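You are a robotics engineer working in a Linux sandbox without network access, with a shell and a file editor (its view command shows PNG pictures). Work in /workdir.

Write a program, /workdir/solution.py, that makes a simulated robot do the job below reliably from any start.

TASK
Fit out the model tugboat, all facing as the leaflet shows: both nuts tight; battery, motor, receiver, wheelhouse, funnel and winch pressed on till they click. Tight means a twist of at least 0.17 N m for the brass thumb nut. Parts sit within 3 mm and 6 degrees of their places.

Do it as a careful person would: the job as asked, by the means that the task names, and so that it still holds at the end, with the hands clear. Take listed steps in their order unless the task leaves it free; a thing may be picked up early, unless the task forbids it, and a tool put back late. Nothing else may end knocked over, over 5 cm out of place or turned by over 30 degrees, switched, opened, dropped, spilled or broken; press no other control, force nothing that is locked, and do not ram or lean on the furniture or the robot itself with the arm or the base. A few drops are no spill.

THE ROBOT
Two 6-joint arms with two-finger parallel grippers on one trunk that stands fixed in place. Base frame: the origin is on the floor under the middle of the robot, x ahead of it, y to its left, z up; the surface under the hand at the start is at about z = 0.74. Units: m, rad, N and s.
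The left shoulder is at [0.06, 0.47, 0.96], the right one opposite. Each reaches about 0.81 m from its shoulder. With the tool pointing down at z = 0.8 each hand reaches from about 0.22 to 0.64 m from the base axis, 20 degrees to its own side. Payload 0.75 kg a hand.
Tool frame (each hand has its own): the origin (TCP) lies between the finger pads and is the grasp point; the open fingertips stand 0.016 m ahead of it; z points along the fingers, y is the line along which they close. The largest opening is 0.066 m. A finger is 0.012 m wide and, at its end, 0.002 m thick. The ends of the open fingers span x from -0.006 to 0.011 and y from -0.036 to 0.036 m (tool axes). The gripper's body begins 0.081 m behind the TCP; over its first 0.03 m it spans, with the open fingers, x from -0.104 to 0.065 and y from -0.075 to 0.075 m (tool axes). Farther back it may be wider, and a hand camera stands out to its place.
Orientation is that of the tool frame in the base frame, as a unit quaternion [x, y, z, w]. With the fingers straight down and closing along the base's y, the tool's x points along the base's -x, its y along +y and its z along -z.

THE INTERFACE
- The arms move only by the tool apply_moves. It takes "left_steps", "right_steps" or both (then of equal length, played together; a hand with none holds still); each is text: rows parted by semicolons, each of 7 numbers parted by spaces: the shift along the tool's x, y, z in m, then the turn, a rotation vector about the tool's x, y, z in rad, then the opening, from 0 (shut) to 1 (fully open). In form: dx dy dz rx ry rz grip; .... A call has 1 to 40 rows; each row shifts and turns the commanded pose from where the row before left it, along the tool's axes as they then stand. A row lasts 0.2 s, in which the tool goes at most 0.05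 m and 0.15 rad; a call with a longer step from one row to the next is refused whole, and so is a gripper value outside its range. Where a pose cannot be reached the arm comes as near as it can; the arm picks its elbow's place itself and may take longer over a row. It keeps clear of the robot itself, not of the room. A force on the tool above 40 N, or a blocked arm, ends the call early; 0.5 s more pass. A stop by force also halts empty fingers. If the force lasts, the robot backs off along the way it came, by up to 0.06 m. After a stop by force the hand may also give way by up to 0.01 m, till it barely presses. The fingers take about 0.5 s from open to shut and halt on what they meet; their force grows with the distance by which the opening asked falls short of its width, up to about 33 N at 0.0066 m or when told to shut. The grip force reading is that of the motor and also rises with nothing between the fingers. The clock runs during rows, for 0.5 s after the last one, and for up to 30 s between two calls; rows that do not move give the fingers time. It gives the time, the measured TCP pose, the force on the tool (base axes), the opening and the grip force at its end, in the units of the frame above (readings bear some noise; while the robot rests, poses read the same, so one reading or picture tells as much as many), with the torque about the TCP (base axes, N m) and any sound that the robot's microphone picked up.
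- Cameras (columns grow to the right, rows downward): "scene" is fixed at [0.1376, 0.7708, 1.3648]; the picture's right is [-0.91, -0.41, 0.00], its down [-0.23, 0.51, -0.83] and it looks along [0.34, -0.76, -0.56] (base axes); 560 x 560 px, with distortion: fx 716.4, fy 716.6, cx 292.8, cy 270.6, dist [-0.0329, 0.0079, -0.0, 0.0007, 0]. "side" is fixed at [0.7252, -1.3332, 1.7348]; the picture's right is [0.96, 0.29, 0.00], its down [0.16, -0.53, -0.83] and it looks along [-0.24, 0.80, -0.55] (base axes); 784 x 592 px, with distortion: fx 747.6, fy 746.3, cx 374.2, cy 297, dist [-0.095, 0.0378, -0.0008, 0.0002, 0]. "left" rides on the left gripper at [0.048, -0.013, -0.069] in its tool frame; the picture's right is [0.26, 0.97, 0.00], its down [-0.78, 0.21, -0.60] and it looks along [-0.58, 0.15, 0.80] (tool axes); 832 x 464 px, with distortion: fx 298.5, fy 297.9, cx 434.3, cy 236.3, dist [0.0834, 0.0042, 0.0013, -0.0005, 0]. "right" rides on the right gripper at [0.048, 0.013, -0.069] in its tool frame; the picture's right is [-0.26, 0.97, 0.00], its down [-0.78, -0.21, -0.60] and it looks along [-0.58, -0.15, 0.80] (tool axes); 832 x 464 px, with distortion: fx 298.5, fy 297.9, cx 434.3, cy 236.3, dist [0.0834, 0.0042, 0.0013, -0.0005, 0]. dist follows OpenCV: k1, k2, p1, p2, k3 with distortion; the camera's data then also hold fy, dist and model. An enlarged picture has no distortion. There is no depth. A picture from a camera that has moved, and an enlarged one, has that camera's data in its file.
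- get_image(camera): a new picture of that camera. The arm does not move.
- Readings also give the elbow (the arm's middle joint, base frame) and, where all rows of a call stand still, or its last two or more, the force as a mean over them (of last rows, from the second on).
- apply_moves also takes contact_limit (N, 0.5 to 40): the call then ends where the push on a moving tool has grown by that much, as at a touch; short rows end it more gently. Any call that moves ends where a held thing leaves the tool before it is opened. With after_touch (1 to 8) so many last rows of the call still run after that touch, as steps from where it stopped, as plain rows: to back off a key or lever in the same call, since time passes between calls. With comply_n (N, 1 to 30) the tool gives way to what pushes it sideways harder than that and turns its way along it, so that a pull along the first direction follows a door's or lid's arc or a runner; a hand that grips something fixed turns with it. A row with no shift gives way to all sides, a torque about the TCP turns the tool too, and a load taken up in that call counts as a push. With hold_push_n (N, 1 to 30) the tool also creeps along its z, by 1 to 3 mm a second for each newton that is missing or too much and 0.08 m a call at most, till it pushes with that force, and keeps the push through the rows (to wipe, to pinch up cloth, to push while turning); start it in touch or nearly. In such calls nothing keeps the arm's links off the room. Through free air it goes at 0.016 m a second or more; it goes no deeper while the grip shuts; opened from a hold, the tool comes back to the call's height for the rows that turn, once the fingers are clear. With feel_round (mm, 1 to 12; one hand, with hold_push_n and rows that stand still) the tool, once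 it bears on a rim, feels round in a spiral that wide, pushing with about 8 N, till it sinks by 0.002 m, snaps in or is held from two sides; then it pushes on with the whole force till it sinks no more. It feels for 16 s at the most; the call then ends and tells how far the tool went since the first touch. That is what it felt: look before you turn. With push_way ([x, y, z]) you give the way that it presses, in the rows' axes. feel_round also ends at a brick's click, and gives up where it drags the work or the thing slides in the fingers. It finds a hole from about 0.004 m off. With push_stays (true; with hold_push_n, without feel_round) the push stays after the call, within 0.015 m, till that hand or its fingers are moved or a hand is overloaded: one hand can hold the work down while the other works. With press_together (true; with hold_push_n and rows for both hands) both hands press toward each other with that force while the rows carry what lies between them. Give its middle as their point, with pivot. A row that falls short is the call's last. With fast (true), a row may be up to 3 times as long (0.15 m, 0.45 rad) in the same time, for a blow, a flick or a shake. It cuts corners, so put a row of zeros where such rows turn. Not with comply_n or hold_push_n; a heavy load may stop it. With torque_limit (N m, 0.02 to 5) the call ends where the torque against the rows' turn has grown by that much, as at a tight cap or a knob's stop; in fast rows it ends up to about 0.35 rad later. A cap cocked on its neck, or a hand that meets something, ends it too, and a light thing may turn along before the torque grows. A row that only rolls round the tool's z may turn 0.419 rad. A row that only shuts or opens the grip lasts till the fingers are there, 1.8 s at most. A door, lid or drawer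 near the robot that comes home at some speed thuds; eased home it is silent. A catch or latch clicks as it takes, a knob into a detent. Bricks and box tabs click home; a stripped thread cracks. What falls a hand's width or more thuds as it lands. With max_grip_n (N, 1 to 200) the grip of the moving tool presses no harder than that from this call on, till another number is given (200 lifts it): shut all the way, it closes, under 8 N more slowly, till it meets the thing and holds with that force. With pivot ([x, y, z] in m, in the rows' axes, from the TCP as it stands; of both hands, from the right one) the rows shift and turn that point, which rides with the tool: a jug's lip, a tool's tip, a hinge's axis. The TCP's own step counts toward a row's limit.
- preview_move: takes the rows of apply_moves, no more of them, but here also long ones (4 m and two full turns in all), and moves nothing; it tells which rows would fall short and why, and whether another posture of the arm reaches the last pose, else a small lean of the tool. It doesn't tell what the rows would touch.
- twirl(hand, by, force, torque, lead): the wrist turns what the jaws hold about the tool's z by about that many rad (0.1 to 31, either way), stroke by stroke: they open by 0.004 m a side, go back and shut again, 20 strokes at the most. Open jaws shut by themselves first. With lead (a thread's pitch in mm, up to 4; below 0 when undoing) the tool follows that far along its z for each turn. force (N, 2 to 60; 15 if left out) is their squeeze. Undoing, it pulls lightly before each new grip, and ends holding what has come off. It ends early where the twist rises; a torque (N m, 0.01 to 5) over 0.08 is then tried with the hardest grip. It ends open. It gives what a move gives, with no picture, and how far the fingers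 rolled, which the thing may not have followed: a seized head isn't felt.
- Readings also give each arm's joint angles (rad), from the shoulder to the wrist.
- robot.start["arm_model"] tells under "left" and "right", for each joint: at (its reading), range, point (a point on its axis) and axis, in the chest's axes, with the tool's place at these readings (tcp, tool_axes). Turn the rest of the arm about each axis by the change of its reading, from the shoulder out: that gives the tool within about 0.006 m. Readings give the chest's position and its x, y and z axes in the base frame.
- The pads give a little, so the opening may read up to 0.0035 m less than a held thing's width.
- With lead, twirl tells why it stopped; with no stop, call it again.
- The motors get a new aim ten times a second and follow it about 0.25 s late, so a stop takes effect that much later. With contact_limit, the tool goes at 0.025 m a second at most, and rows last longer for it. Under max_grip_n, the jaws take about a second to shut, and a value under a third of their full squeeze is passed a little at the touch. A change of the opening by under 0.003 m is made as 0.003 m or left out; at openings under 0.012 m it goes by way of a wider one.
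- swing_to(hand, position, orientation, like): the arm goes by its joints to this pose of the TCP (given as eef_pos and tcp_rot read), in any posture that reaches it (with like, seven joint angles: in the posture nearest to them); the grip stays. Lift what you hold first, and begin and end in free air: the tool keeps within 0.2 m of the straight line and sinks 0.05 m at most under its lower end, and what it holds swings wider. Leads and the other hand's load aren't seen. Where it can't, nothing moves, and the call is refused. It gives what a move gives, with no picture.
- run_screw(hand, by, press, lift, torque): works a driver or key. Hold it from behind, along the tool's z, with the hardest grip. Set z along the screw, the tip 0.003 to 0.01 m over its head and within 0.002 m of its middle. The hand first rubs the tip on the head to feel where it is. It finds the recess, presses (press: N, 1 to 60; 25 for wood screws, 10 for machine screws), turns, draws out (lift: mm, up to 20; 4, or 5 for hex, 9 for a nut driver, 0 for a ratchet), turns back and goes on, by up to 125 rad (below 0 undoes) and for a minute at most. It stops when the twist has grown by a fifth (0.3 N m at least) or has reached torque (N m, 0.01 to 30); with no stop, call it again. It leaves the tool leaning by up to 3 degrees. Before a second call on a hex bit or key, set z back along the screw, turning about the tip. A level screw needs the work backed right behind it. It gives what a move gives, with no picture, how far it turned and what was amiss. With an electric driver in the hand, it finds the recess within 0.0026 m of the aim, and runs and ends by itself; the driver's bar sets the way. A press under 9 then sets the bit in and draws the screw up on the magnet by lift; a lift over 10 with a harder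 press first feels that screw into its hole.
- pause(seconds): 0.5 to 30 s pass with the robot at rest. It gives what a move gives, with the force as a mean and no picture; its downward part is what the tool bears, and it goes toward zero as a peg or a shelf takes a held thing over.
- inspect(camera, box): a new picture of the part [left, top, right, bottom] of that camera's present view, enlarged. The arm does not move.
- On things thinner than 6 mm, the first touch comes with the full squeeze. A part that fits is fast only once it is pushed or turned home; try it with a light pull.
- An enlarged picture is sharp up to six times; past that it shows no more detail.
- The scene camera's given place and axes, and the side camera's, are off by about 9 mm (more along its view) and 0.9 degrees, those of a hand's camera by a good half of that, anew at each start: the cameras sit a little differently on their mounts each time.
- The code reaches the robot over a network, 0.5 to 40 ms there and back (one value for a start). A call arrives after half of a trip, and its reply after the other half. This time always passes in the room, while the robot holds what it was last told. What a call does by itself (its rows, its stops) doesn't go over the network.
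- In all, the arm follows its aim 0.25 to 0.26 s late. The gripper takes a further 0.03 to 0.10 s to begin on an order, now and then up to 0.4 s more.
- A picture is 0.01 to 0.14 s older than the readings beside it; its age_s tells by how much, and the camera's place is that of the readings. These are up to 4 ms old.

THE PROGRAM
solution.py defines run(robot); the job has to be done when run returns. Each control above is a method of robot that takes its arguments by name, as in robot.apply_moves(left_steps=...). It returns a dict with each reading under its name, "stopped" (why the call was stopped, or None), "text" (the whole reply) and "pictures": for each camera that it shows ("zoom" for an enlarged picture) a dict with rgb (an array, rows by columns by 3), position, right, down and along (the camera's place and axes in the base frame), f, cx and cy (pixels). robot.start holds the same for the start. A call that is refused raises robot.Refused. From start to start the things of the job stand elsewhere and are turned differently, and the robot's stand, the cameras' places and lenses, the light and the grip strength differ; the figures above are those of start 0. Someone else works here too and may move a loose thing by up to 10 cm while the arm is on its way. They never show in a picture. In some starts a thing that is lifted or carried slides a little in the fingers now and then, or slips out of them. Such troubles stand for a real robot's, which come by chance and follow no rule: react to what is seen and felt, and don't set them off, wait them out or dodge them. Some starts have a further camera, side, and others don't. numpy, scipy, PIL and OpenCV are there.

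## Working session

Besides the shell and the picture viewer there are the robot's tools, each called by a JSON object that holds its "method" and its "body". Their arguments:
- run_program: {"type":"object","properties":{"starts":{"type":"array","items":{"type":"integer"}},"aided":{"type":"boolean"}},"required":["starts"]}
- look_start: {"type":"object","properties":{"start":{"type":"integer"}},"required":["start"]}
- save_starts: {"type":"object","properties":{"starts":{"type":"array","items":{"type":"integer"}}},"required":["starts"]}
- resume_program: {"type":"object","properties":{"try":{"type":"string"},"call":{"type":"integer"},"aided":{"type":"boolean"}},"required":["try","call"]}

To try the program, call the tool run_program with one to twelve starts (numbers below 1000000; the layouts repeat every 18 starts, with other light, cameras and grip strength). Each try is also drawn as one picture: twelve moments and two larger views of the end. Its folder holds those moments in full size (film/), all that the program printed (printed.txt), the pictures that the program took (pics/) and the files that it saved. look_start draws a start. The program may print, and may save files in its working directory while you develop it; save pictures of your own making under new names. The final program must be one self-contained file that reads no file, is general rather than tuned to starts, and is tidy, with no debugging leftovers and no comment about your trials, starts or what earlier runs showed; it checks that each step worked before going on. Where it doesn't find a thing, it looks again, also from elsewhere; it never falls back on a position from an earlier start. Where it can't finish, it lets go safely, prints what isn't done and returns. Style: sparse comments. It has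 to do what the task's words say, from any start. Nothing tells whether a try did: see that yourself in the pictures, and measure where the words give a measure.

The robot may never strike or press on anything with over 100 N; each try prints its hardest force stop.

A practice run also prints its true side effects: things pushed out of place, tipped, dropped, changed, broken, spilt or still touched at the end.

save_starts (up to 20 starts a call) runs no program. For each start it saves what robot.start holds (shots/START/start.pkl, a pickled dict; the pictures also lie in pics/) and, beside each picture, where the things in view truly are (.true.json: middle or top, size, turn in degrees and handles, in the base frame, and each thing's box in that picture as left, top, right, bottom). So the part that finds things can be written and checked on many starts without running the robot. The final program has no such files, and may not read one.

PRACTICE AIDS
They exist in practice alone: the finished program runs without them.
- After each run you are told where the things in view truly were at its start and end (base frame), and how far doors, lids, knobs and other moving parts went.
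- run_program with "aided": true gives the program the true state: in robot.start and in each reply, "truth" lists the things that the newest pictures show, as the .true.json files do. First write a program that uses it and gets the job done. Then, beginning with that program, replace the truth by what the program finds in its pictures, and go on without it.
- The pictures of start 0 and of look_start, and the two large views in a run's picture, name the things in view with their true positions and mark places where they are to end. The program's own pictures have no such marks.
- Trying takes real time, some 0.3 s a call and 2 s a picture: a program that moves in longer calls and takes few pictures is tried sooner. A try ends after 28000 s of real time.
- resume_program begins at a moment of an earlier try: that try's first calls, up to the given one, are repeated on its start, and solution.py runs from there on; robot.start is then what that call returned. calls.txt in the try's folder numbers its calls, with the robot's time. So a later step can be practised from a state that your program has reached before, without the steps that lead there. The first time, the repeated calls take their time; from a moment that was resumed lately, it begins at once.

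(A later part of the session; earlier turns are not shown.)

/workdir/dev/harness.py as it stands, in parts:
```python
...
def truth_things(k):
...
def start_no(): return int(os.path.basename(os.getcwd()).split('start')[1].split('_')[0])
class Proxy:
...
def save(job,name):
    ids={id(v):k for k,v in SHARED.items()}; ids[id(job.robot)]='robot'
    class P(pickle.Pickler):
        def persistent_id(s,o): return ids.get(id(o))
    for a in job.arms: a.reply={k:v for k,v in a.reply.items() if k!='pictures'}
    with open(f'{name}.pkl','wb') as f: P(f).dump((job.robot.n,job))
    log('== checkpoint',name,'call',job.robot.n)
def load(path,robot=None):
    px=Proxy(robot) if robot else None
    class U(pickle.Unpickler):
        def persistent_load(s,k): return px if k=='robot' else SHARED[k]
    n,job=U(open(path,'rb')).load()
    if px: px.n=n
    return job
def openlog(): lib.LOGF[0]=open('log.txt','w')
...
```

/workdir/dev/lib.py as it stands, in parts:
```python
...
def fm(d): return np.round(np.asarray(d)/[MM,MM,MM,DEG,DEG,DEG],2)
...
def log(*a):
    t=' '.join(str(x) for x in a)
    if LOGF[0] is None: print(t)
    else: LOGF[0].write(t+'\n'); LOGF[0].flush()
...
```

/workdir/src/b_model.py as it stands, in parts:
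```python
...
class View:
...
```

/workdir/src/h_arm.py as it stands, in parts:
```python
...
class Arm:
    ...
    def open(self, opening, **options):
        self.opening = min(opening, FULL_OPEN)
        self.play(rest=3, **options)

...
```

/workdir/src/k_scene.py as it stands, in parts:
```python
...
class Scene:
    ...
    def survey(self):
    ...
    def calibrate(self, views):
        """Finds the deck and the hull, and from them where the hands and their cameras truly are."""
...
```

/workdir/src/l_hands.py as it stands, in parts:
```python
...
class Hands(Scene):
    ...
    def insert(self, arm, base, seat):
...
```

```bash
cd /workdir; cat src/i_find.py src/j_plan.py src/k_scene.py src/l_hands.py
```

```text
# ---------------------------------------------------------------- finding things

def camera(view):
    calibration = view.arm.calibration
    return calibration.tool(view.q) @ calibration.mount


def own_fingers(view):
    return [(fingers(round(view.width, 4)), inv(view.arm.calibration.mount))]


def doubt(view, T, cov):
    """Covariance, in its own axes, of the pose in which the view should show a thing at T."""
    calibration = view.arm.calibration
    J = adjoint(inv(T) @ camera(view))
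    slopes = calibration.slopes(view.q)
    return J @ (slopes @ calibration.cov @ slopes.T + SHAKE) @ J.T + cov


def visible(view, P):
    """Where the view shows the points P, and which of them it shows clear of the fingers."""
    if not hasattr(view, 'hidden'):
        uv = np.stack(np.meshgrid(*(np.arange(0, n + 6, 6) for n in view.size)), -1)
        hit = cast(own_fingers(view), view.rays(uv))[3].reshape(uv.shape[:2]) >= 0
        view.hidden = cv2.dilate(hit.astype(np.float32), np.ones((3, 3)))
    X = apply(inv(camera(view)), P)
    uv = view.project(X)
    return uv, view.inside(uv) & (X[..., 2] > 0.02) & (sample(view.hidden, uv / 6) < 0.1)


def plan_grid(step):
    return np.stack(np.meshgrid(np.arange(0.12, 0.9, step), np.arange(-0.8, 0.8, step), TABLE, indexing='ij'), -1)[:, :, 0]


def flatten(view, P):
    """The view's tones at the points P of a level plane, and the weight that each deserves."""
    uv, shown = visible(view, P)
    sight = camera(view)[:3, 3] - P
    steep = sight[..., 2] / norm(sight)
    return sample(view.blurred(0.8), uv), shown * (steep > 0.45) * steep ** 4


def greenness(tone, weight):
    green = tone @ np.array([-0.5, 1, -0.5], np.float32)
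    return np.clip((green - np.median(green[weight > 0])) / 0.08 - 1, -0.3, 1)


def contrast(tone, weight):
    light = tone.mean(2)
    return np.clip(light - cv2.GaussianBlur(light, (0, 0), 4), -0.3, 0.3)


DECK_PATTERN = greenness, [(inset(OUTLINE, -15), -1), (OUTLINE, 1), (box(-75, 69, -22, 22, 0, 0)[[0, 2, 6, 4], :2], -1)]
HULL_PATTERN = contrast, [(inset(OUTLINE, -2), -1), (inset(OUTLINE, 4.3), 1), (inset(OUTLINE, 11), 0)]


def match(pattern, views, height, foot=0.0, keep=6):
    """Likely poses of a boat-shaped thing whose pattern lies at a height over its foot."""
    feature, shapes = pattern
    step, half = 3 * MM, 64
    P = plan_grid(step) + UP * (foot + height)
    total, weights = 0, 1e-3
    for view in views:
        tone, weight = flatten(view, P)
        if weight.any():
            total, weights = total + feature(tone, weight) * weight, weights + weight
    image = np.pad(np.broadcast_to(total / weights, P.shape[:2]).astype(np.float32), half)
    found = []
    for yaw in np.arange(0, 360, 3) * DEG:
        template = np.zeros((2 * half + 1, 2 * half + 1), np.uint8) + 128
        for outline, value in shapes:
            corners = outline @ rot(UP * yaw)[:2, :2].T * MM / step + half
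            cv2.fillPoly(template, [np.round(corners[:, ::-1] * 16).astype(np.int32)], 128 + 100 * value, cv2.LINE_AA, 4)
        score = cv2.matchTemplate(image, template.astype(np.float32) - 128, cv2.TM_CCORR)
        at = np.unravel_index(score.argmax(), score.shape)
        found.append((score[at], flat(P[at] - UP * height, yaw)))
    peaks = [f for i, f in enumerate(found) if f[0] >= max(found[i - 1][0], found[(i + 1) % len(found)][0])]
    return [T for _, T in sorted(peaks, key=lambda f: -f[0])[:keep]]


def settle(model, views, T, cov, others=()):
    """Fits a model near the pose T (camera's axes), searching as widely as the covariance calls for."""
    view = views[0]
    points = model.points[::len(model.points) // 40 + 1]
    sigmas = np.linalg.cholesky(cov + 1e-12 * np.eye(6)).T
    uv = view.project(apply(T, points))
    near = view.inside(uv, -50)
    if not near.any():
        return Fit(T, np.zeros((6, 6)), 0.0, 0)
    moves = np.array([view.project(apply(nudge(T, d), points[near])) - uv[near] for d in sigmas])
    radius = 2.5 * np.sqrt((moves ** 2).sum((0, 2)).mean())
    starts = [T]
    if radius > 10:
        turn = np.sqrt(np.trace(cov[3:, 3:]))
        turns = np.arange(-int(min(2 * turn, 0.25) / 0.05), int(min(2 * turn, 0.25) / 0.05) + 1) * 0.05
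        starts += [S for _, S in slide(model, view, T, min(radius, 90), others, turns, sigma=2.5 if radius < 30 else 4)]
    reaches = (6, 4, 3) if radius < 6 else (10, 6, 3) if radius < 30 else (20, 12, 6, 3)
    fits = [fit(model, views, S, cov * 4, others, reaches, prior=T) for S in starts]
    stiffness = np.linalg.inv(cov * 4)
    return max(fits, key=lambda f: f.support * np.sqrt(f.count) / (1 + gap(T, f.T) @ stiffness @ gap(T, f.T) / 40))


# ---------------------------------------------------------------- grasps

GAP = 4 * MM


class Thing:
    def __init__(self, kind, T):
        self.kind, self.model, self.T = kind, kind.model, T


def room(things, tools, width):
    """The least distance of the hand from the things, for each tool pose; 0 where it meets the table."""
    points = hand_points(width)
    P = points @ tools[:, :3, :3].transpose(0, 2, 1) + tools[:, None, :3, 3]
    least = np.minimum((P[..., 2].min(1) > TABLE + 2 * MM) * 25 * MM, P[:, -len(BODY_POINTS):, 2].min(1) - TABLE - 8 * MM)
    for thing in things:
        near = P[..., 2] < thing.T[2, 3] + thing.kind.height + 2 * MM
        near[near] = norm(P[near][:, :2] - thing.T[:2, 3]) < thing.kind.radius + 25 * MM
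        np.minimum.at(least, np.nonzero(near)[0], thing.model.room(apply(inv(thing.T), P[near] - UP * 1.5 * MM)))
    return least


class Grasp:
    """A tool pose in a part's axes."""

    def __init__(self, grip, turn, tilt, skew):
        way, width, (x, y, z), tip = grip
        depth = z - tip
        contact = np.array([x, y, max(z, tip + depth * np.cos(tilt) + 5 * abs(np.sin(tilt)))]) * MM
        self.point = shift(*(TIP - UP * depth * MM))
        self.T = upright(contact, (way - 90) * DEG + turn + skew, tilt) @ inv(self.point)
        self.grip, self.width, self.tilt, self.skew = grip, width * MM, tilt, skew
        self.opening = (width / np.cos(skew) + 18 * abs(np.tan(skew))) * MM + 2 * GAP
        self.cost = (tilt / 0.5) ** 2 + (skew / 0.2) ** 2


@functools.cache
def grasps(kind, skews=(0,)):
    every = [Grasp(grip, turn, tilt * DEG, skew * DEG) for grip in kind.grips for turn in (0, np.pi)
             for tilt in range(-50, 51, 5) for skew in ((0,) if kind.round else skews)]
    return [g for g in every if g.opening <= FULL_OPEN]


def judge(arm, choice, poses, things):
    """The cost of each grasp on a part at each of the poses; infinite where it cannot be had."""
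    tools = poses[:, None] @ np.array([g.T for g in choice])
    cost = np.array([g.cost for g in choice]) + 3 * np.exp(-np.maximum(arm.chain.slack(tools), 0) / 0.02)
    cost[~(arm.chain.allows(tools) & arm.chain.allows(raised(tools, 0.05)))] = np.inf
    openings = np.array([g.opening for g in choice])
    for opening in set(openings):
        which = np.isfinite(cost) & (openings == opening)
        free = room(things, tools[which], opening)
        cost[which] += np.where(free > 0, 4 * np.exp(-np.abs(free) / 0.004), np.inf)
    return cost


# ---------------------------------------------------------------- what is known of the table

SURVEY = ((0.28, 0.1, 1.0, 0, 15), (0.3, 0.12, 0.98, -70, 10), (0.3, 0.0, 1.0, 0, 0), (0.42, 0.1, 1.0, -60, 10),
          (0.45, 0.1, 0.98, 60, 0), (0.5, 0.15, 1.0, 0, 20), (0.52, 0.2, 0.98, -90, 0), (0.52, 0.3, 1.0, 0, 15),
          (0.4, 0.3, 1.0, 0, 20), (0.3, 0.3, 1.0, 0, 10))
STILL = spread(1, 1, 1, 0.1, 0.1, 0.3)


class Trouble(Exception):
    pass


class Scene:
    def __init__(self, robot):
        self.robot = robot
        self.arms = [Arm(robot, side) for side in ('left', 'right')]
        self.sightings, self.things, self.busy = [], [], None

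    def use(self, arm):
        """Parks the other arm."""
        if arm is not self.busy:
            for other in self.arms:
                if other is not arm:
                    other.travel(upright((0.27, np.sign(other.chain.shoulder[1]) * 0.5, 1.02)))
            self.busy = arm

    def learn(self, view, place, found):
        self.sightings.append(Sighting(view.arm.calibration, view.q, place, found))
        adjust([arm.calibration for arm in self.arms], self.sightings)

    def survey(self):
        views = []
        for arm in self.arms:
            self.use(arm)
            side = np.sign(arm.chain.shoulder[1])
            for x, y, z, yaw, pitch in SURVEY:
                arm.travel(upright((x, side * y, z), side * yaw * DEG, pitch * DEG))
                views.append(arm.picture())
        return views

    def search(self, kind, pattern, views, height):
        best = None
        for T in match(pattern, views, height, keep=4):
            view = max(views, key=lambda v: visible(v, apply(T, kind.model.points[::10]))[1].sum())
            found = settle(kind.model, [view], inv(camera(view)) @ T, doubt(view, T, spread(3, 3, 1, 0.1, 0.1, 2)),
                           own_fingers(view))
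            if best is None or found.support > best[0].support:
                best = found, view, T
        return best

    def confirm(self, kind, place, view):
        found = settle(kind.model, [view], inv(camera(view)) @ place.T, doubt(view, place.T, STILL), own_fingers(view))
        if found.support > 0.35 and found.count > 40:
            self.learn(view, place, found)

    def calibrate(self, views):
        """Finds the deck and the hull, and from them where the hands and their cameras truly are."""
        P, deck = plan_grid(0.01), None

        def green(view):
            tone, weight = flatten(view, P)
            return weight.any() and ((greenness(tone, weight) > 0.5) * weight).sum()

        for arm in self.arms:
            own = sorted((v for v in views if v.arm is arm), key=green, reverse=True)
            for view in own[::4]:
                mount = arm.calibration.mount
                cov = adjoint(mount) @ arm.calibration.cov[9:, 9:] @ adjoint(mount).T + SHAKE
                self.learn(view, None, settle(fingers(round(view.width, 4)), [view], inv(mount), cov))
            found, view, T = self.search(DECK, DECK_PATTERN, own[:1], PLATE_Z * MM)
            deck = deck or Place(T)
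            self.learn(view, deck, found)
            for view in own[1:]:
                self.confirm(DECK, deck, view)
        found, best, T = self.search(HULL, HULL_PATTERN, views, RIM_Z * MM)
        hull = Place(T)
        self.learn(best, hull, found)
        for view in views:
            if view is not best:
                self.confirm(HULL, hull, view)
        self.hull, self.deck = Thing(HULL, hull.T), Thing(DECK, deck.T)
        self.things += [self.hull, self.deck]

    def in_sight(self, view, *but):
        """All that may hide a thing from the view, in the camera's axes."""
        back = inv(camera(view))
        others = [(t.model, back @ t.T) for t in self.things if t not in but and norm((back @ t.T)[:3, 3]) < 0.4]
        return others + own_fingers(view)

    def locate(self, view, thing, cov):
        """Corrects a thing's pose from a view; tells how well it fitted."""
        found = settle(thing.model, [view], inv(camera(view)) @ thing.T, doubt(view, thing.T, cov), self.in_sight(view, thing))
        log('locate', thing.kind.name, round(found.support, 2), found.count, fm(gap(thing.T, camera(view) @ found.T)))
        return found


# ---------------------------------------------------------------- taking and placing

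LYING = spread(3, 3, 0.5, 0.3, 0.3, 4)
NUDGED = spread(4, 4, 0.7, 0.2, 0.2, 1.5)
GRIPPED = spread(2, 2, 2, 3, 3, 3)


class Hands(Scene):
    def see_held(self, view, cov=GRIPPED):
        """Measures how the held part sits in the fingers."""
        arm, thing = view.arm, view.arm.held
        mount = arm.calibration.mount
        found = settle(thing.model, [view], inv(mount) @ arm.grip, cov, self.in_sight(view, thing))
        log('held', thing.kind.name, round(found.support, 2), found.count, fm(gap(arm.grip, mount @ found.T)), arm.width)
        arm.grip = mount @ found.T
        thing.T = arm.T @ arm.grip
        show(self, view, 'held', [thing])

    def see_lying(self, view, thing, cov):
        thing.T = flat((*thing.T[:2, 3], TABLE), yaw_of(thing.T))
        found = self.locate(view, thing, cov)
        thing.T = camera(view) @ found.T
        show(self, view, 'lying', [thing])

    def take(self, arm, thing, grasp):
        self.use(arm)
        arm.opening = min(grasp.opening + 6 * MM, FULL_OPEN)
        hover = thing.kind.height - grasp.grip[3] * MM + 22 * MM
        for _ in range(3):
            arm.travel(raised(thing.T @ grasp.T, hover))
            self.see_lying(arm.picture(), thing, LYING if thing.kind not in (HULL, DECK) else NUDGED)
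            goal = flat(thing.T[:3, 3], yaw_of(thing.T)) @ grasp.T
            if norm((goal - arm.T)[:2, 3]) < 7 * MM:
                break
        arm.opening = grasp.opening
        arm.lower(goal, grasp.point, 1.8 * MM)
        arm.grip, arm.held = inv(arm.T) @ thing.T, thing
        arm.open(0)
        log('shut', arm.width, grasp.width, fm(gap(goal, arm.T)))

    def lift(self, arm):
        arm.rise(0.05)
        self.see_held(arm.picture())

    def let_go(self, arm, opening):
        thing = arm.held
        thing.T, arm.held = arm.T @ arm.grip, None
        arm.open(opening)
        arm.rise(0.05)

    def set_down(self, arm, T, opening):
        foot = arm.grip
        arm.travel(raised(T, 0.025) @ inv(foot))
        arm.lower(raised(T, 2 * MM) @ inv(foot), foot, 3 * MM)
        arm.push(2, rest=4)
        log('set', fm(gap(T, arm.T @ arm.grip)), arm.force)
        self.let_go(arm, opening)

    def drag(self, arm, way):
        start = arm.unstick()
        arm.play([start, *line(start, shift(*way) @ start, 0.005)])
        log('dragged', np.round(way, 3), fm(gap(shift(*way) @ arm.held.T, arm.T @ arm.grip)), arm.force)

    def insert(self, arm, base, seat):
        kind = arm.held.kind
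        height = lambda: (inv(base.T @ seat) @ arm.T @ arm.grip)[2, 3]
        arm.lower(raised(base.T @ seat, kind.depth + 2 * MM) @ inv(arm.grip), arm.grip, 1.0 * MM)
        log('before', fm(gap(base.T @ seat, arm.T @ arm.grip)))
        snapped = arm.push(3, rest=5)
        log('touch', fm(gap(base.T @ seat, arm.T @ arm.grip)), arm.force)
        if height() > kind.depth - 1.8 * MM:
            snapped |= arm.push(5, feel_round=4)
            log('felt', fm(gap(base.T @ seat, arm.T @ arm.grip)), arm.force)
        for force in (12, 18, 24, 30) if kind.clicks else ():
            if not snapped:
                snapped = arm.push(force, rest=6)
                log('press', force, fm(gap(base.T @ seat, arm.T @ arm.grip)), arm.force)
```

```bash
cd /workdir; cat dev/lib.py dev/harness.py dev/exp.py dev/t6.py; cat solution.py
```

```text
import glob,pickle,sys,time
for _f in sorted(glob.glob('/workdir/src/[a-y]_*.py')): exec(compile(open(_f).read(),_f,'exec'),globals())
from plot import panel,grid
def overlay(view,items,others=(),pitch=3,sc=1):
    im=cv2.resize(view.rgb[:,:,::-1].copy(),None,fx=sc,fy=sc,interpolation=cv2.INTER_CUBIC)
    for k,(m,T) in enumerate(items):
        if not len(m.ends): continue
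        o=Outline(m,view,T,list(others)+[x for j,x in enumerate(items) if j!=k],pitch=pitch)
        for u in (o.place(T)[0]+0.5)*sc-0.5:
            cv2.circle(im,(int(u[0]*16),int(u[1]*16)),8,[(0,255,0),(255,0,255),(0,255,255),(255,255,0)][k%4],-1,cv2.LINE_AA,4)
    return im
def lab(im,t):
    cv2.putText(im,str(t),(5,15),0,0.5,(0,0,0),3); cv2.putText(im,str(t),(5,15),0,0.5,(0,255,255)); return im
def fm(d): return np.round(np.asarray(d)/[MM,MM,MM,DEG,DEG,DEG],2)
np.set_printoptions(suppress=True,linewidth=200)
def readT(r,h): return pose(Rotation.from_quat(r[h+'_tcp_rot']).as_matrix(),r[h+'_eef_pos'])
def param_fit(build,p0,shots,sig=None,reaches=(6,4,3,3,2,2),cov=None,fixed=(),quiet=False):
    """shots: dicts with views, T (model in camera), optional args, prior, cov, others."""
    p=dict(p0); keys=[k for k in p if k not in fixed]; sig=sig or {}
    def pts(p,a):
        b=build(p,*a); return np.vstack([*(x for x,_ in b[0]),*b[1]])*MM
    for it,reach in enumerate(reaches):
        cache={}; data=[]
        for si,s in enumerate(shots):
            for v,a in zip(s['views'],s.get('args',[()]*99)):
                if a not in cache:
                    V=pts(p,a); cache[a]=Model(*build(p,*a)),np.stack([(pts({**p,k:p[k]+0.01},a)-V)/0.01 for k in keys],-1)
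                m,dV=cache[a]
                o=Outline(m,v,s['T'],s.get('others',()),pitch=5)
                if len(o.P)<4: continue
                uv,n=o.place(s['T']); g=o.slopes(s['T'],uv,n)
                e=m.ends[o.edge]; dP=dV[e[:,1]]*(1-o.t)[:,None,None]+dV[e[:,0]]*o.t[:,None,None]
                data.append((si,np.c_[np.einsum('na,nak->nk',g,dP),g,np.cross(o.P,g)],*o.measure(uv,n,reach)))
        K=len(keys); N=K+6*len(shots); d=np.zeros(N)
        for sg in np.geomspace(reach*.7,max(reach*.25,.8),5):
            A=np.zeros((N,N)); b=np.zeros(N); sup=[]
            for si,J,of,st in data:
                ix=np.r_[:K,K+6*si:K+6*si+6]; r,w=associate(of,st,J@d[ix],sg); sup.append(w.mean()); shots[si]['support']=w.mean(); w=w/(8*sg*sg)
                A[np.ix_(ix,ix)]+=(J.T*w)@J; b[ix]+=(J.T*w)@r
            for i,k in enumerate(keys):
                A[i,i]+=1/sig.get(k,1.5)**2; b[i]-=(p[k]+d[i]-p0[k])/sig.get(k,1.5)**2
            for si,s in enumerate(shots):
                ix=np.r_[K+6*si:K+6*si+6]; S=np.linalg.inv(s.get('cov',cov if cov is not None else spread(10,10,10,3,3,3))); A[np.ix_(ix,ix)]+=S
                b[ix]-=S@(d[ix]+(gap(s['prior'],s['T']) if 'prior' in s else 0))
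            d+=np.linalg.solve(A,b)
        for i,k in enumerate(keys): p[k]+=d[i]
        for si,s in enumerate(shots): s['T']=nudge(s['T'],d[K+6*si:K+6*si+6])
    sd=np.sqrt(np.diag(np.linalg.inv(A)))
    if not quiet: print('support %.3f'%np.mean(sup),', '.join('%s=%.2f'%(k,p[k])+('(%.1f)'%sd[i] if sd[i]>.25 else '') for i,k in enumerate(keys)))
    return p
LOGF=[None]
def log(*a):
    t=' '.join(str(x) for x in a)
    if LOGF[0] is None: print(t)
    else: LOGF[0].write(t+'\n'); LOGF[0].flush()
def show(job,view,name,things=None,sc=1.5):
    if LOGF[0] is None: return
    back=inv(camera(view)); items=[(t.model,back@t.T) for t in (things or job.things) if t.kind.name!='other']
    cv2.imwrite(f'o{job.robot.n:03d}_{name}.jpg',overlay(view,items,own_fingers(view),sc=sc,pitch=4))
from lib import *
import lib,os,json,io
NAMES=dict(bar=BAR,pack=BATTERY,motor=MOTOR,servo=SERVO,receiver=RECEIVER,deck=DECK,nut=NUT,wheelhouse=WHEELHOUSE,funnel=FUNNEL,winch=WINCH,hull=HULL)
SHIFT={'hull':.0044,'deck':.0044,'motor':-.006}
def truth_things(k):
    out={}
    for f in glob.glob(f'/workdir/shots/{k%18}/pics/*.true.json'):
        for t in json.load(open(f))['things']: out[(t['name'],*t['centre'])]=t
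    L=[]
    for t in out.values():
        n=t['name'].split()[-1]; T=flat((*t['centre'][:2],.74),t['yaw']*DEG)
        if 'crown' in t['name'] or n not in NAMES:
            s=np.array(t['size'])*500; L.append(Thing(Kind('other',Model(paint(WOOD,box(-s[0],s[0],-s[1],s[1],0,2*s[2]))),[],0,[]),T)); continue
        L.append(Thing(NAMES[n],T@shift(SHIFT.get(n,0),0,0)))
    return L
def start_no(): return int(os.path.basename(os.getcwd()).split('start')[1].split('_')[0])
class Proxy:
    def __init__(s,robot,n=0): s.robot,s.n,s.start,s.Refused,s.rec=robot,n,robot.start,robot.Refused,[]
    def __getattr__(s,name):
        f=getattr(s.robot,name)
        def call(**k):
            s.n+=1; r=f(**k)
            extra=[l for l in r.get('text','').split('\n') if not l.startswith(('left','right','chest','clock','truth'))] if name not in('get_image','inspect') else []
            if r.get('stopped') or extra: log(f'  #{s.n}',name,{a:b for a,b in k.items() if 'steps' not in a and a not in('position','orientation','push_way')},'|',' '.join(extra)[:400])
            return r
        return call
SHARED={f'{k.name}':k for k in NAMES.values()}; SHARED.update({f'm{k.name}':k.model for k in NAMES.values()})
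def save(job,name):
    ids={id(v):k for k,v in SHARED.items()}; ids[id(job.robot)]='robot'
    class P(pickle.Pickler):
        def persistent_id(s,o): return ids.get(id(o))
    for a in job.arms: a.reply={k:v for k,v in a.reply.items() if k!='pictures'}
    with open(f'{name}.pkl','wb') as f: P(f).dump((job.robot.n,job))
    log('== checkpoint',name,'call',job.robot.n)
def load(path,robot=None):
    px=Proxy(robot) if robot else None
    class U(pickle.Unpickler):
        def persistent_load(s,k): return px if k=='robot' else SHARED[k]
    n,job=U(open(path,'rb')).load()
    if px: px.n=n
    return job
def openlog(): lib.LOGF[0]=open('log.txt','w')
def aid(job,k):
    L=truth_things(k); H=[t for t in L if t.kind is HULL][0]; off=shift(*(job.hull.T[:3,3]-H.T[:3,3]))
    for t in L:
        if t.kind not in(HULL,DECK): t.T=off@t.T; job.things.append(t)
from harness import *
LYING=spread(3,3,.5,.3,.3,4)
def best_direct(job,t,seat,arms=None,vertical=False):
    others=[o for o in job.things if o is not t]; G=[g for g in grasps(t.kind) if not vertical or g.tilt==0]; turns=np.array([flat((0,0,0),a) for a in t.kind.turns]); best=None
    for a in arms or job.arms:
        pick=judge(a,G,t.T@turns,others); put=judge(a,G,job.hull.T@seat@turns,others); tot=pick.min(0)+put.min(0); g=tot.argmin()
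        if best is None or tot[g]<best[0]: best=tot[g],a,G[g],turns[pick[:,g].argmin()],turns[put[:,g].argmin()]
    log('plan',t.kind.name,round(best[0],1),best[1].side,best[2].grip,round(best[2].tilt/DEG)); return best[1:]
def hold(job,a,t,v,cov):
    M=a.calibration.mount; t.T=a.calibration.tool(v.q)@a.grip
    f=settle(t.model,[v],inv(M)@a.grip,cov,job.in_sight(v,t)); log('hold',round(f.support,2),f.count,fm(gap(a.grip,M@f.T)))
    a.grip=M@f.T; t.T=a.T@a.grip; return f
def pick(job,a,t,g,turn,tag=''):
    job.use(a); t.T=t.T@turn; a.opening=min(g.opening+.006,.066)
    a.travel(raised(t.T@g.T,t.kind.height+.015)); v=a.picture()
    f=job.locate(v,t,LYING); T=camera(v)@f.T; t.T=flat(T[:3,3],yaw_of(T)); show(job,v,tag+t.kind.name+'_0',[t])
    a.opening=g.opening; goal=t.T@g.T
    a.steer(raised(goal,t.kind.height),tries=2); a.steer(raised(goal,.008),tries=2); a.steer(goal,tries=2)
    a.grip=inv(a.T)@t.T; a.open(0); log('shut',a.width,a.reply[a.side+'_grip_force'],g.width,fm(gap(goal,a.T)))
    a.play(line(a.aim,raised(a.aim,.06),.015)); v=a.picture(); log('lifted',a.width)
    hold(job,a,t,v,spread(2,2,2,3,3,3)); show(job,v,tag+t.kind.name+'_1',[t])
def hover(job,a,t,seat,base=None,dz=.012,tag=''):
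    base=base or job.hull
    a.travel(raised(base.T@seat,t.kind.depth+dz)@inv(a.grip)); v=a.picture()
    hold(job,a,t,v,spread(1,1,1,1,1,1)); f=job.locate(v,base,spread(2,2,1,.3,.3,.5)); base.T=camera(v)@f.T
    log('over',fm(gap(base.T@seat,t.T))); show(job,v,tag+t.kind.name+'_2',[t,base])
def where(job,a,t,seat,base=None): return fm(gap((base or job.hull).T@seat,a.T@a.grip))
def thing(job,kind,i=0): return [t for t in job.things if t.kind is kind][i]
def jerr(a): return np.round((a.q-a.chain.angles(a.aim))*1e3).astype(int)
def step(a,goal,dz,gain=.7,**k):
    """goal: tool pose whose height is ignored"""
    T=a.T; G=raised(goal,T[2,3]-goal[2,3]); G=raised(nudge(T,gap(T,G)*gain),dz)
    aimed=a.chain.angles(a.aim)+a.calibration.reading_for(G)-a.q
    return a.play([a.chain.tool(aimed)],**k)
def probe(job,a,t,seat,off,base=None,push=.012,verbose=False):
    base=base or job.hull; goal=base.T@seat@flat((off[0]*MM,off[1]*MM,0),off[2]*DEG)@inv(a.grip); h=lambda:where(job,a,t,seat,base)[2]*MM
    for i in range(12):
        left=h()-t.kind.depth
        if left<.0025: break
        step(a,goal,-min(.006,max(left*.4,.002)))
        if verbose: log('   ',where(job,a,t,seat,base),jerr(a),a.force)
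    w0=where(job,a,t,seat,base)
    a.play(line(a.aim,raised(a.aim,-push-.003),.003)); log('probe',off,'before',w0,'after',where(job,a,t,seat,base),a.force)
def lift(job,a,t,seat,base=None,dz=.02):
    base=base or job.hull
    a.play(line(a.aim,a.aim_for(raised(base.T@seat,t.kind.depth+dz+.025)@inv(a.grip)),.015)); a.play(line(a.aim,raised(a.aim,-.025),.01)); v=a.picture()
    hold(job,a,t,v,spread(1,1,1,2,2,2)); f=job.locate(v,base,spread(2,2,1,.3,.3,.5)); base.T=camera(v)@f.T; log('over',fm(gap(base.T@seat,t.T)))
def push(a,n,rest=2,aims=(),**k):
    ok=a.play(aims,rest=rest,hold_push_n=n,push_way=np.round(a.T[:3,:3].T@-UP,4).tolist(),**k); a.aim=raised(a.read,.002); return ok
def sink(job,a,t,seat,off,base=None,feel=4):
    base=base or job.hull; goal=base.T@seat@flat((off[0]*MM,off[1]*MM,0),off[2]*DEG)@inv(a.grip); w=lambda:where(job,a,t,seat,base)
    for i in range(12):
        left=w()[2]*MM-t.kind.depth
        if left<.003: break
        step(a,goal,-min(.006,max(left*.4,.002)))
    w0=w(); c=a.reply['clock']; push(a,3,rest=4); log('sink',off,'before',w0,'touch',w(),a.force,round(a.reply['clock']-c,1))
    if w()[2]*MM>t.kind.depth-.002:
        c=a.reply['clock']; push(a,5,feel_round=feel); log('   felt',w(),a.force,round(a.reply['clock']-c,1))
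def lift(job,a,t,seat,base=None,dz=.02):
    base=base or job.hull
    a.play(line(a.aim,raised(a.aim,.055),.012)); log('   up',where(job,a,t,seat,base)); a.swing(a.aim_for(raised(base.T@seat,t.kind.depth+dz+.025)@inv(a.grip))); a.play(line(a.aim,raised(a.aim,-.025),.01)); v=a.picture()
    hold(job,a,t,v,spread(1,1,1,2,2,2)); f=job.locate(v,base,spread(2,2,1,.3,.3,.5)); base.T=camera(v)@f.T
from t4 import *
st=pickle.load(open('shots/0/start.pkl','rb')); A=[FakeArm(st,h) for h in('left','right')]
SK=(0,-10,10,-20,20,-30,30)
for k in range(18):
  for mode in (0,1,2):
    L=truth_things(k); H=[t for t in L if t.kind is HULLK][0]; D=[t for t in L if t.kind is DECK][0]
    def free(t,dx):
        P=apply(shift(-dx,0,0)@t.T,t.model.points); 
        return all(t.model.room(apply(inv(shift(-dx,0,0)@t.T),apply(o.T,o.model.points))).min()>.008 for o in L if o is not t)
    def slide_(t,xmin):
        d=0
        while t.T[0,3]-d-.005>xmin and free(t,d+.005): d+=.005
        t.T=shift(-d,0,0)@t.T; return d
    dd=slide_(D,.25) if mode==2 else 0
    dh=slide_(H,.36) if mode else 0
    line_=f'{k:2d} m{mode} d{dd*1000:3.0f} h{dh*1000:3.0f}'
    for kind in KINDS:
        for t,seat in zip([t for t in L if t.kind is kind],kind.seats):
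            others=[o for o in L if o is not t]; G=grasps(kind,SK); G0=grasps(kind); turns=np.array([flat((0,0,0),a) for a in kind.turns])
            pick=np.array([judge(a,G,t.T@turns,others).min(0) for a in A]); put=np.array([judge(a,G0,H.T@seat@turns,others).min(0) for a in A])
            g=G[np.unravel_index(pick.argmin(),pick.shape)[1]]; g2=G0[np.unravel_index(put.argmin(),put.shape)[1]]
            if pick.min()>3.5: line_+=' %s:%s'%(kind.name[:3],'NONE' if np.isinf(pick.min()) else '%d/%d(%.0f)'%(abs(round(g.tilt/DEG)),abs(round(g.skew/DEG)),pick.min()))
            if np.isinf(put.min()) or abs(g2.tilt)>(.3 if kind is not NUT else .01): line_+=' >%s:%s'%(kind.name[:3],'NONE' if np.isinf(put.min()) else abs(round(g2.tilt/DEG)))
            t.T=H.T@seat
    print(line_,flush=True)
import sys; sys.path.insert(0,'/workdir/dev')
from exp import *
def best(job,t,targets,vertical=False):
    others=[o for o in job.things if o is not t]; G=grasps(t.kind); B=None
    for a in job.arms:
        c=judge(a,G,np.array([t.T,*targets]),others).sum(0); g=c.argmin()
        if B is None or c[g]<B[0]: B=c[g],a,G[g]
    log('best',t.kind.name,round(B[0],1),B[1].side,B[2].grip,round(B[2].tilt/DEG)); return B[1:]
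def run(robot):
    openlog(); job=load('/workdir/runs/011_start11/boot.pkl',robot); job.__class__=Hands
    for a in job.arms: a.adrift=False
    T=shift(-.035,0,0)@job.deck.T; a,g=best(job,job.deck,[T]); job.take(a,job.deck,g); job.lift(a); job.set_down(a,T,g.opening); job.see_lying(a.picture(),job.deck,NUDGED)
    save(job,'deck')
    way=np.array([-.065,0,0]); a,g=best(job,job.hull,[shift(*way)@job.hull.T]); g.opening=.02; job.take(a,job.hull,g); job.drag(a,way); job.let_go(a,.02); job.see_lying(a.picture(),job.hull,NUDGED)
    save(job,'drag')
```

View /workdir/start0/pics/000_scene.png

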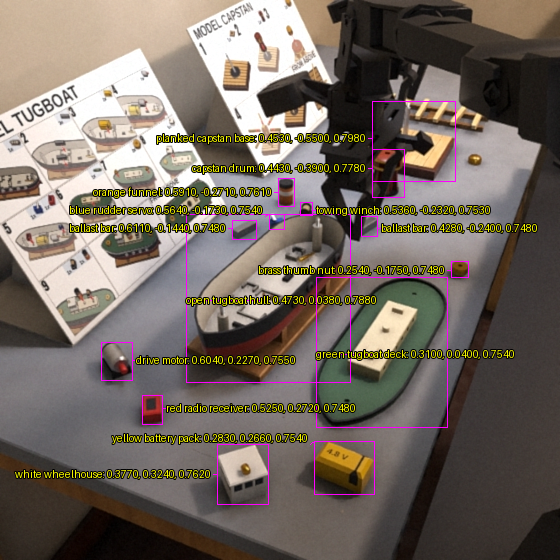

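```bash
cd /workdir; cat dev/t2.py; cat dev/t4.py; ls runs; python3 - <<'E'
import json
d=json.load(open('shots/0/pics/000_scene.true.json'))
for t in d['things']: print({k:v for k,v in t.items() if k!='box'})
E
```

```text
from lib import *
DECKM=DECK.model
class FakeArm:
    def __init__(s,st,h):
        s.side=h; s.chain=Chain(st['arm_model'][h],st['chest position']); s.calibration=Calibration(s.chain,inv(readT(st,h))@View(st['pictures'][h]).given)
def mkview(a,pic,r):
    v=View(pic); v.arm=a; v.width=r[a.side+'_width']; v.q=a.chain.angles(v.given@inv(a.calibration.nominal)); return v
def truth(st,k):
    import json,glob
    out={}
    for f in glob.glob(f'/workdir/shots/{k%18}/pics/*.true.json'):
        for t in json.load(open(f))['things']: out[(t['name'].split()[-1],*t['centre'])]=flat((*t['centre'][:2],.74),t['yaw']*DEG)
    return [(k[0],v) for k,v in out.items()]
def boot(st,log,say=print):
    A={h:FakeArm(st,h) for h in('left','right')}; cals=[a.calibration for a in A.values()]; sg=[]
    V={h:[mkview(A[h],l['pic'],l['r']) for l in log if l['hand']==h and l['name']=='survey'] for h in A}
    for h,a in A.items():
        for v in V[h][:3]:
            F=fingers(round(v.width,4)); M=a.calibration.mount
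            f=settle(F,[v],inv(M),adjoint(M)@a.calibration.cov[9:,9:]@adjoint(M).T+spread(.3,.3,.3,.1,.1,.1)); sg.append(Sighting(a.calibration,None,None,f)); adjust(cals,sg); say(h,'fingers',round(f.support,2),f.count,fm(gap(a.calibration.nominal,inv(f.T))))
    def see(m,pl,v,cov=0):
        f=settle(m,[v],inv(camera(v))@pl.T,doubt(v,pl.T,cov),own_fingers(v))
        ok=f.support>0.35 and f.count>40
        if ok: sg.append(Sighting(v.arm.calibration,v.q,pl,f)); adjust(cals,sg)
        return '%.2f/%d/%.0f'%(f.support,f.count,sg[-1].misfit if ok else -1)
    def search(m,pat,views,z,keep=4):
        best=None
        for T in match(pat,views,z,keep=keep):
            v=max(views,key=lambda v:visible(v,apply(T,m.points[::10]))[1].sum())
            f=settle(m,[v],inv(camera(v))@T,doubt(v,T,spread(3,3,1,.1,.1,2)),own_fingers(v)); say('  cand',np.round(T[:2,3],3),round(yaw_of(T)/DEG),round(f.support,2),f.count)
            if best is None or f.support>best[0].support: best=f,v,T
        return best
    P=plan_grid(.01); area=lambda v:(lambda t,w:((greenness(t,w)>.5)*w).sum())(*flatten(v,P))
    D=None
    for h in A:
        vs=sorted(V[h],key=lambda v:-area(v)); f,v,T=search(DECKM,DECK_PATTERN,vs[:1],.003)
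        D=D or Place(T); sg.append(Sighting(v.arm.calibration,v.q,D,f)); adjust(cals,sg)
        say(h,'deck',[see(DECKM,D,v,spread(1,1,1,.1,.1,.3)) for v in vs[1:]])
    f,v,T=search(HULL,HULL_PATTERN,V['left']+V['right'],.082); H=Place(T); sg.append(Sighting(v.arm.calibration,v.q,H,f)); adjust(cals,sg)
    say('hull',[see(HULL,H,w,spread(1,1,1,.1,.1,.3)) for w in V['left']+V['right'] if w is not v])
    say('misfit',np.round([s.misfit for s in sg]).astype(int).tolist())
    return A,V,H,D,sg
if __name__=='__main__':
  for k in(0,2,7,9):
    st,log=pickle.load(open(f'runs/007_start{k}/log.pkl','rb')); t=time.time()
    A,V,H,D,sg=boot(st,log); tr=dict(truth(st,k))
    for a in A.values(): print(np.round(a.calibration.x*1000,1),np.round(np.sqrt(np.diag(a.calibration.cov))*1000,1)[:9])
    print(k,'hull',fm(gap(tr['hull']@shift(.0044,0,0),H.T)),'deck',fm(gap(tr['deck']@shift(.0044,0,0),D.T)),time.time()-t)
from t2 import *
import json
NAMES=dict(bar=BAR,pack=BATTERY,motor=MOTOR,servo=SERVO,receiver=RECEIVER,deck=DECK,nut=NUT,wheelhouse=WHEELHOUSE,funnel=FUNNEL,winch=WINCH)
HULLK=Kind('hull',HULL,[],0,[])
def truth_things(k):
    out={}
    for f in glob.glob(f'/workdir/shots/{k%18}/pics/*.true.json'):
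        for t in json.load(open(f))['things']: out[(t['name'],*t['centre'])]=t
    L=[]
    for t in out.values():
        n=t['name'].split()[-1]; T=flat((*t['centre'][:2],.74),t['yaw']*DEG)
        if 'crown' in t['name'] or n not in NAMES and n!='hull':
            s=np.array(t['size'])*500; L.append(Thing(Kind('other',Model(paint(WOOD,box(-s[0],s[0],-s[1],s[1],0,2*s[2]))),[],0,[]),T)); continue
        L.append(Thing(NAMES.get(n,HULLK),T@shift({'hull':.0044,'deck':.0044,'motor':-.006}.get(n,0),0,0)))
    return L
if __name__=='__main__':
  print(len(FINGER_POINTS),len(BODY_POINTS))
  st=pickle.load(open('shots/0/start.pkl','rb')); A=[FakeArm(st,h) for h in('left','right')]
  for k in range(18):
    L=truth_things(k); H=[t for t in L if t.kind is HULLK][0]; line_=f'{k:2d} hull {H.T[0,3]:.3f} {H.T[1,3]:+.3f} '
    for kind in KINDS:
        for t,seat in zip([t for t in L if t.kind is kind],kind.seats):
            others=[o for o in L if o is not t]; G=grasps(kind); turns=np.array([flat((0,0,0),a) for a in kind.turns])
            pick=np.array([judge(a,G,t.T@turns,others).min(0) for a in A]); put=np.array([judge(a,G,H.T@seat@turns,others).min(0) for a in A])
            tot=pick+put; a,g=np.unravel_index(tot.argmin(),tot.shape)
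            d=lambda c:'-' if np.isinf(c.min()) else 'LR'[np.unravel_index(c.argmin(),c.shape)[0]]+'%d'%abs(round(G[np.unravel_index(c.argmin(),c.shape)[1]].tilt/DEG))
            line_+=' %s:%s'%(kind.name[:3],d(tot) if np.isfinite(tot.min()) else '[%s>%s]'%(d(pick),d(put)))
            t.T=H.T@seat
    print(line_)
002_start12
003_start0
004_start0
005_start8
006_start8
007_start0
007_start2
007_start7
007_start9
008_start13
008_start16
008_start9
009_start9
010_start9
011_start11
012_start11
013_start11
014_start11
015_start11
016_start11
017_start11
{'name': 'open tugboat hull', 'centre': [0.473, 0.038, 0.788], 'size': [0.327, 0.119, 0.096], 'yaw': -96.0, 'tilt': 0, 'foot_top_z': [0.74, 0.836]}
{'name': 'green tugboat deck', 'centre': [0.31, 0.04, 0.754], 'size': [0.328, 0.113, 0.029], 'yaw': -94.0, 'tilt': 0, 'foot_top_z': [0.74, 0.769]}
{'name': 'blue rudder servo', 'centre': [0.564, -0.173, 0.754], 'size': [0.023, 0.02, 0.029], 'yaw': 40.0, 'tilt': 0, 'foot_top_z': [0.74, 0.769]}
{'name': 'ballast bar', 'centre': [0.611, -0.144, 0.748], 'size': [0.044, 0.014, 0.016], 'yaw': -109.0, 'tilt': 0, 'foot_top_z': [0.74, 0.756]}
{'name': 'ballast bar', 'centre': [0.428, -0.24, 0.748], 'size': [0.044, 0.014, 0.016], 'yaw': 72.0, 'tilt': 0, 'foot_top_z': [0.74, 0.756]}
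{'name': 'yellow battery pack', 'centre': [0.283, 0.266, 0.754], 'size': [0.056, 0.03, 0.029], 'yaw': 176.0, 'tilt': 0, 'foot_top_z': [0.74, 0.769]}
{'name': 'drive motor', 'centre': [0.604, 0.227, 0.755], 'size': [0.049, 0.026, 0.031], 'yaw': 147.0, 'tilt': 0, 'foot_top_z': [0.74, 0.771]}
{'name': 'red radio receiver', 'centre': [0.525, 0.272, 0.748], 'size': [0.022, 0.032, 0.016], 'yaw': 34.0, 'tilt': 0, 'foot_top_z': [0.74, 0.756]}
{'name': 'brass thumb nut', 'centre': [0.47, -0.18, 0.748], 'size': [0.025, 0.025, 0.016], 'yaw': 79.0, 'tilt': 0, 'foot_top_z': [0.74, 0.756]}
{'name': 'brass thumb nut', 'centre': [0.254, -0.175, 0.748], 'size': [0.025, 0.025, 0.016], 'yaw': 144.0, 'tilt': 0, 'foot_top_z': [0.74, 0.756]}
{'name': 'white wheelhouse', 'centre': [0.377, 0.324, 0.762], 'size': [0.043, 0.043, 0.043], 'yaw': -44.0, 'tilt': 0, 'foot_top_z': [0.74, 0.783]}
{'name': 'orange funnel', 'centre': [0.591, -0.271, 0.761], 'size': [0.026, 0.026, 0.042], 'yaw': 119.0, 'tilt': 0, 'foot_top_z': [0.74, 0.782]}
{'name': 'towing winch', 'centre': [0.536, -0.232, 0.753], 'size': [0.02, 0.028, 0.026], 'yaw': 12.0, 'tilt': 0, 'foot_top_z': [0.74, 0.766]}
{'name': 'capstan drum', 'centre': [0.443, -0.39, 0.778], 'size': [0.058, 0.058, 0.076], 'yaw': -90.0, 'tilt': 0, 'foot_top_z': [0.74, 0.816]}
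{'name': 'planked capstan base', 'centre': [0.453, -0.55, 0.798], 'size': [0.17, 0.17, 0.116], 'yaw': -90.0, 'tilt': 0, 'foot_top_z': [0.74, 0.856]}
```

```bash
cd /workdir; cat >> dev/harness.py <<'E'
def _vget(s):
    d=dict(s.__dict__); d['blurs']={}; d['fields']={}; d.pop('tone',None); return d
def _vset(s,d):
    s.__dict__.update(d); s.tone=np.log(s.rgb.astype(np.float32)+24)
View.__getstate__=_vget; View.__setstate__=_vset
E
cat > solution.py <<'E'
import sys; sys.path.insert(0,'/workdir/dev')
from harness import *
def run(robot):
    openlog(); t0=time.time(); job=Hands(Proxy(robot)); job.views=job.survey(); job.calibrate(job.views)
    job.fixed={k:v for k,v in robot.start['pictures'].items() if k in('scene','side')}
    L=truth_things(start_no())
    for t in L:
        if t.kind is HULL: log('hull',fm(gap(t.T,job.hull.T)))
        if t.kind is DECK: log('deck',fm(gap(t.T,job.deck.T)))
    log('time',time.time()-t0); save(job,'boot')
E
```

```text
(no output)
```

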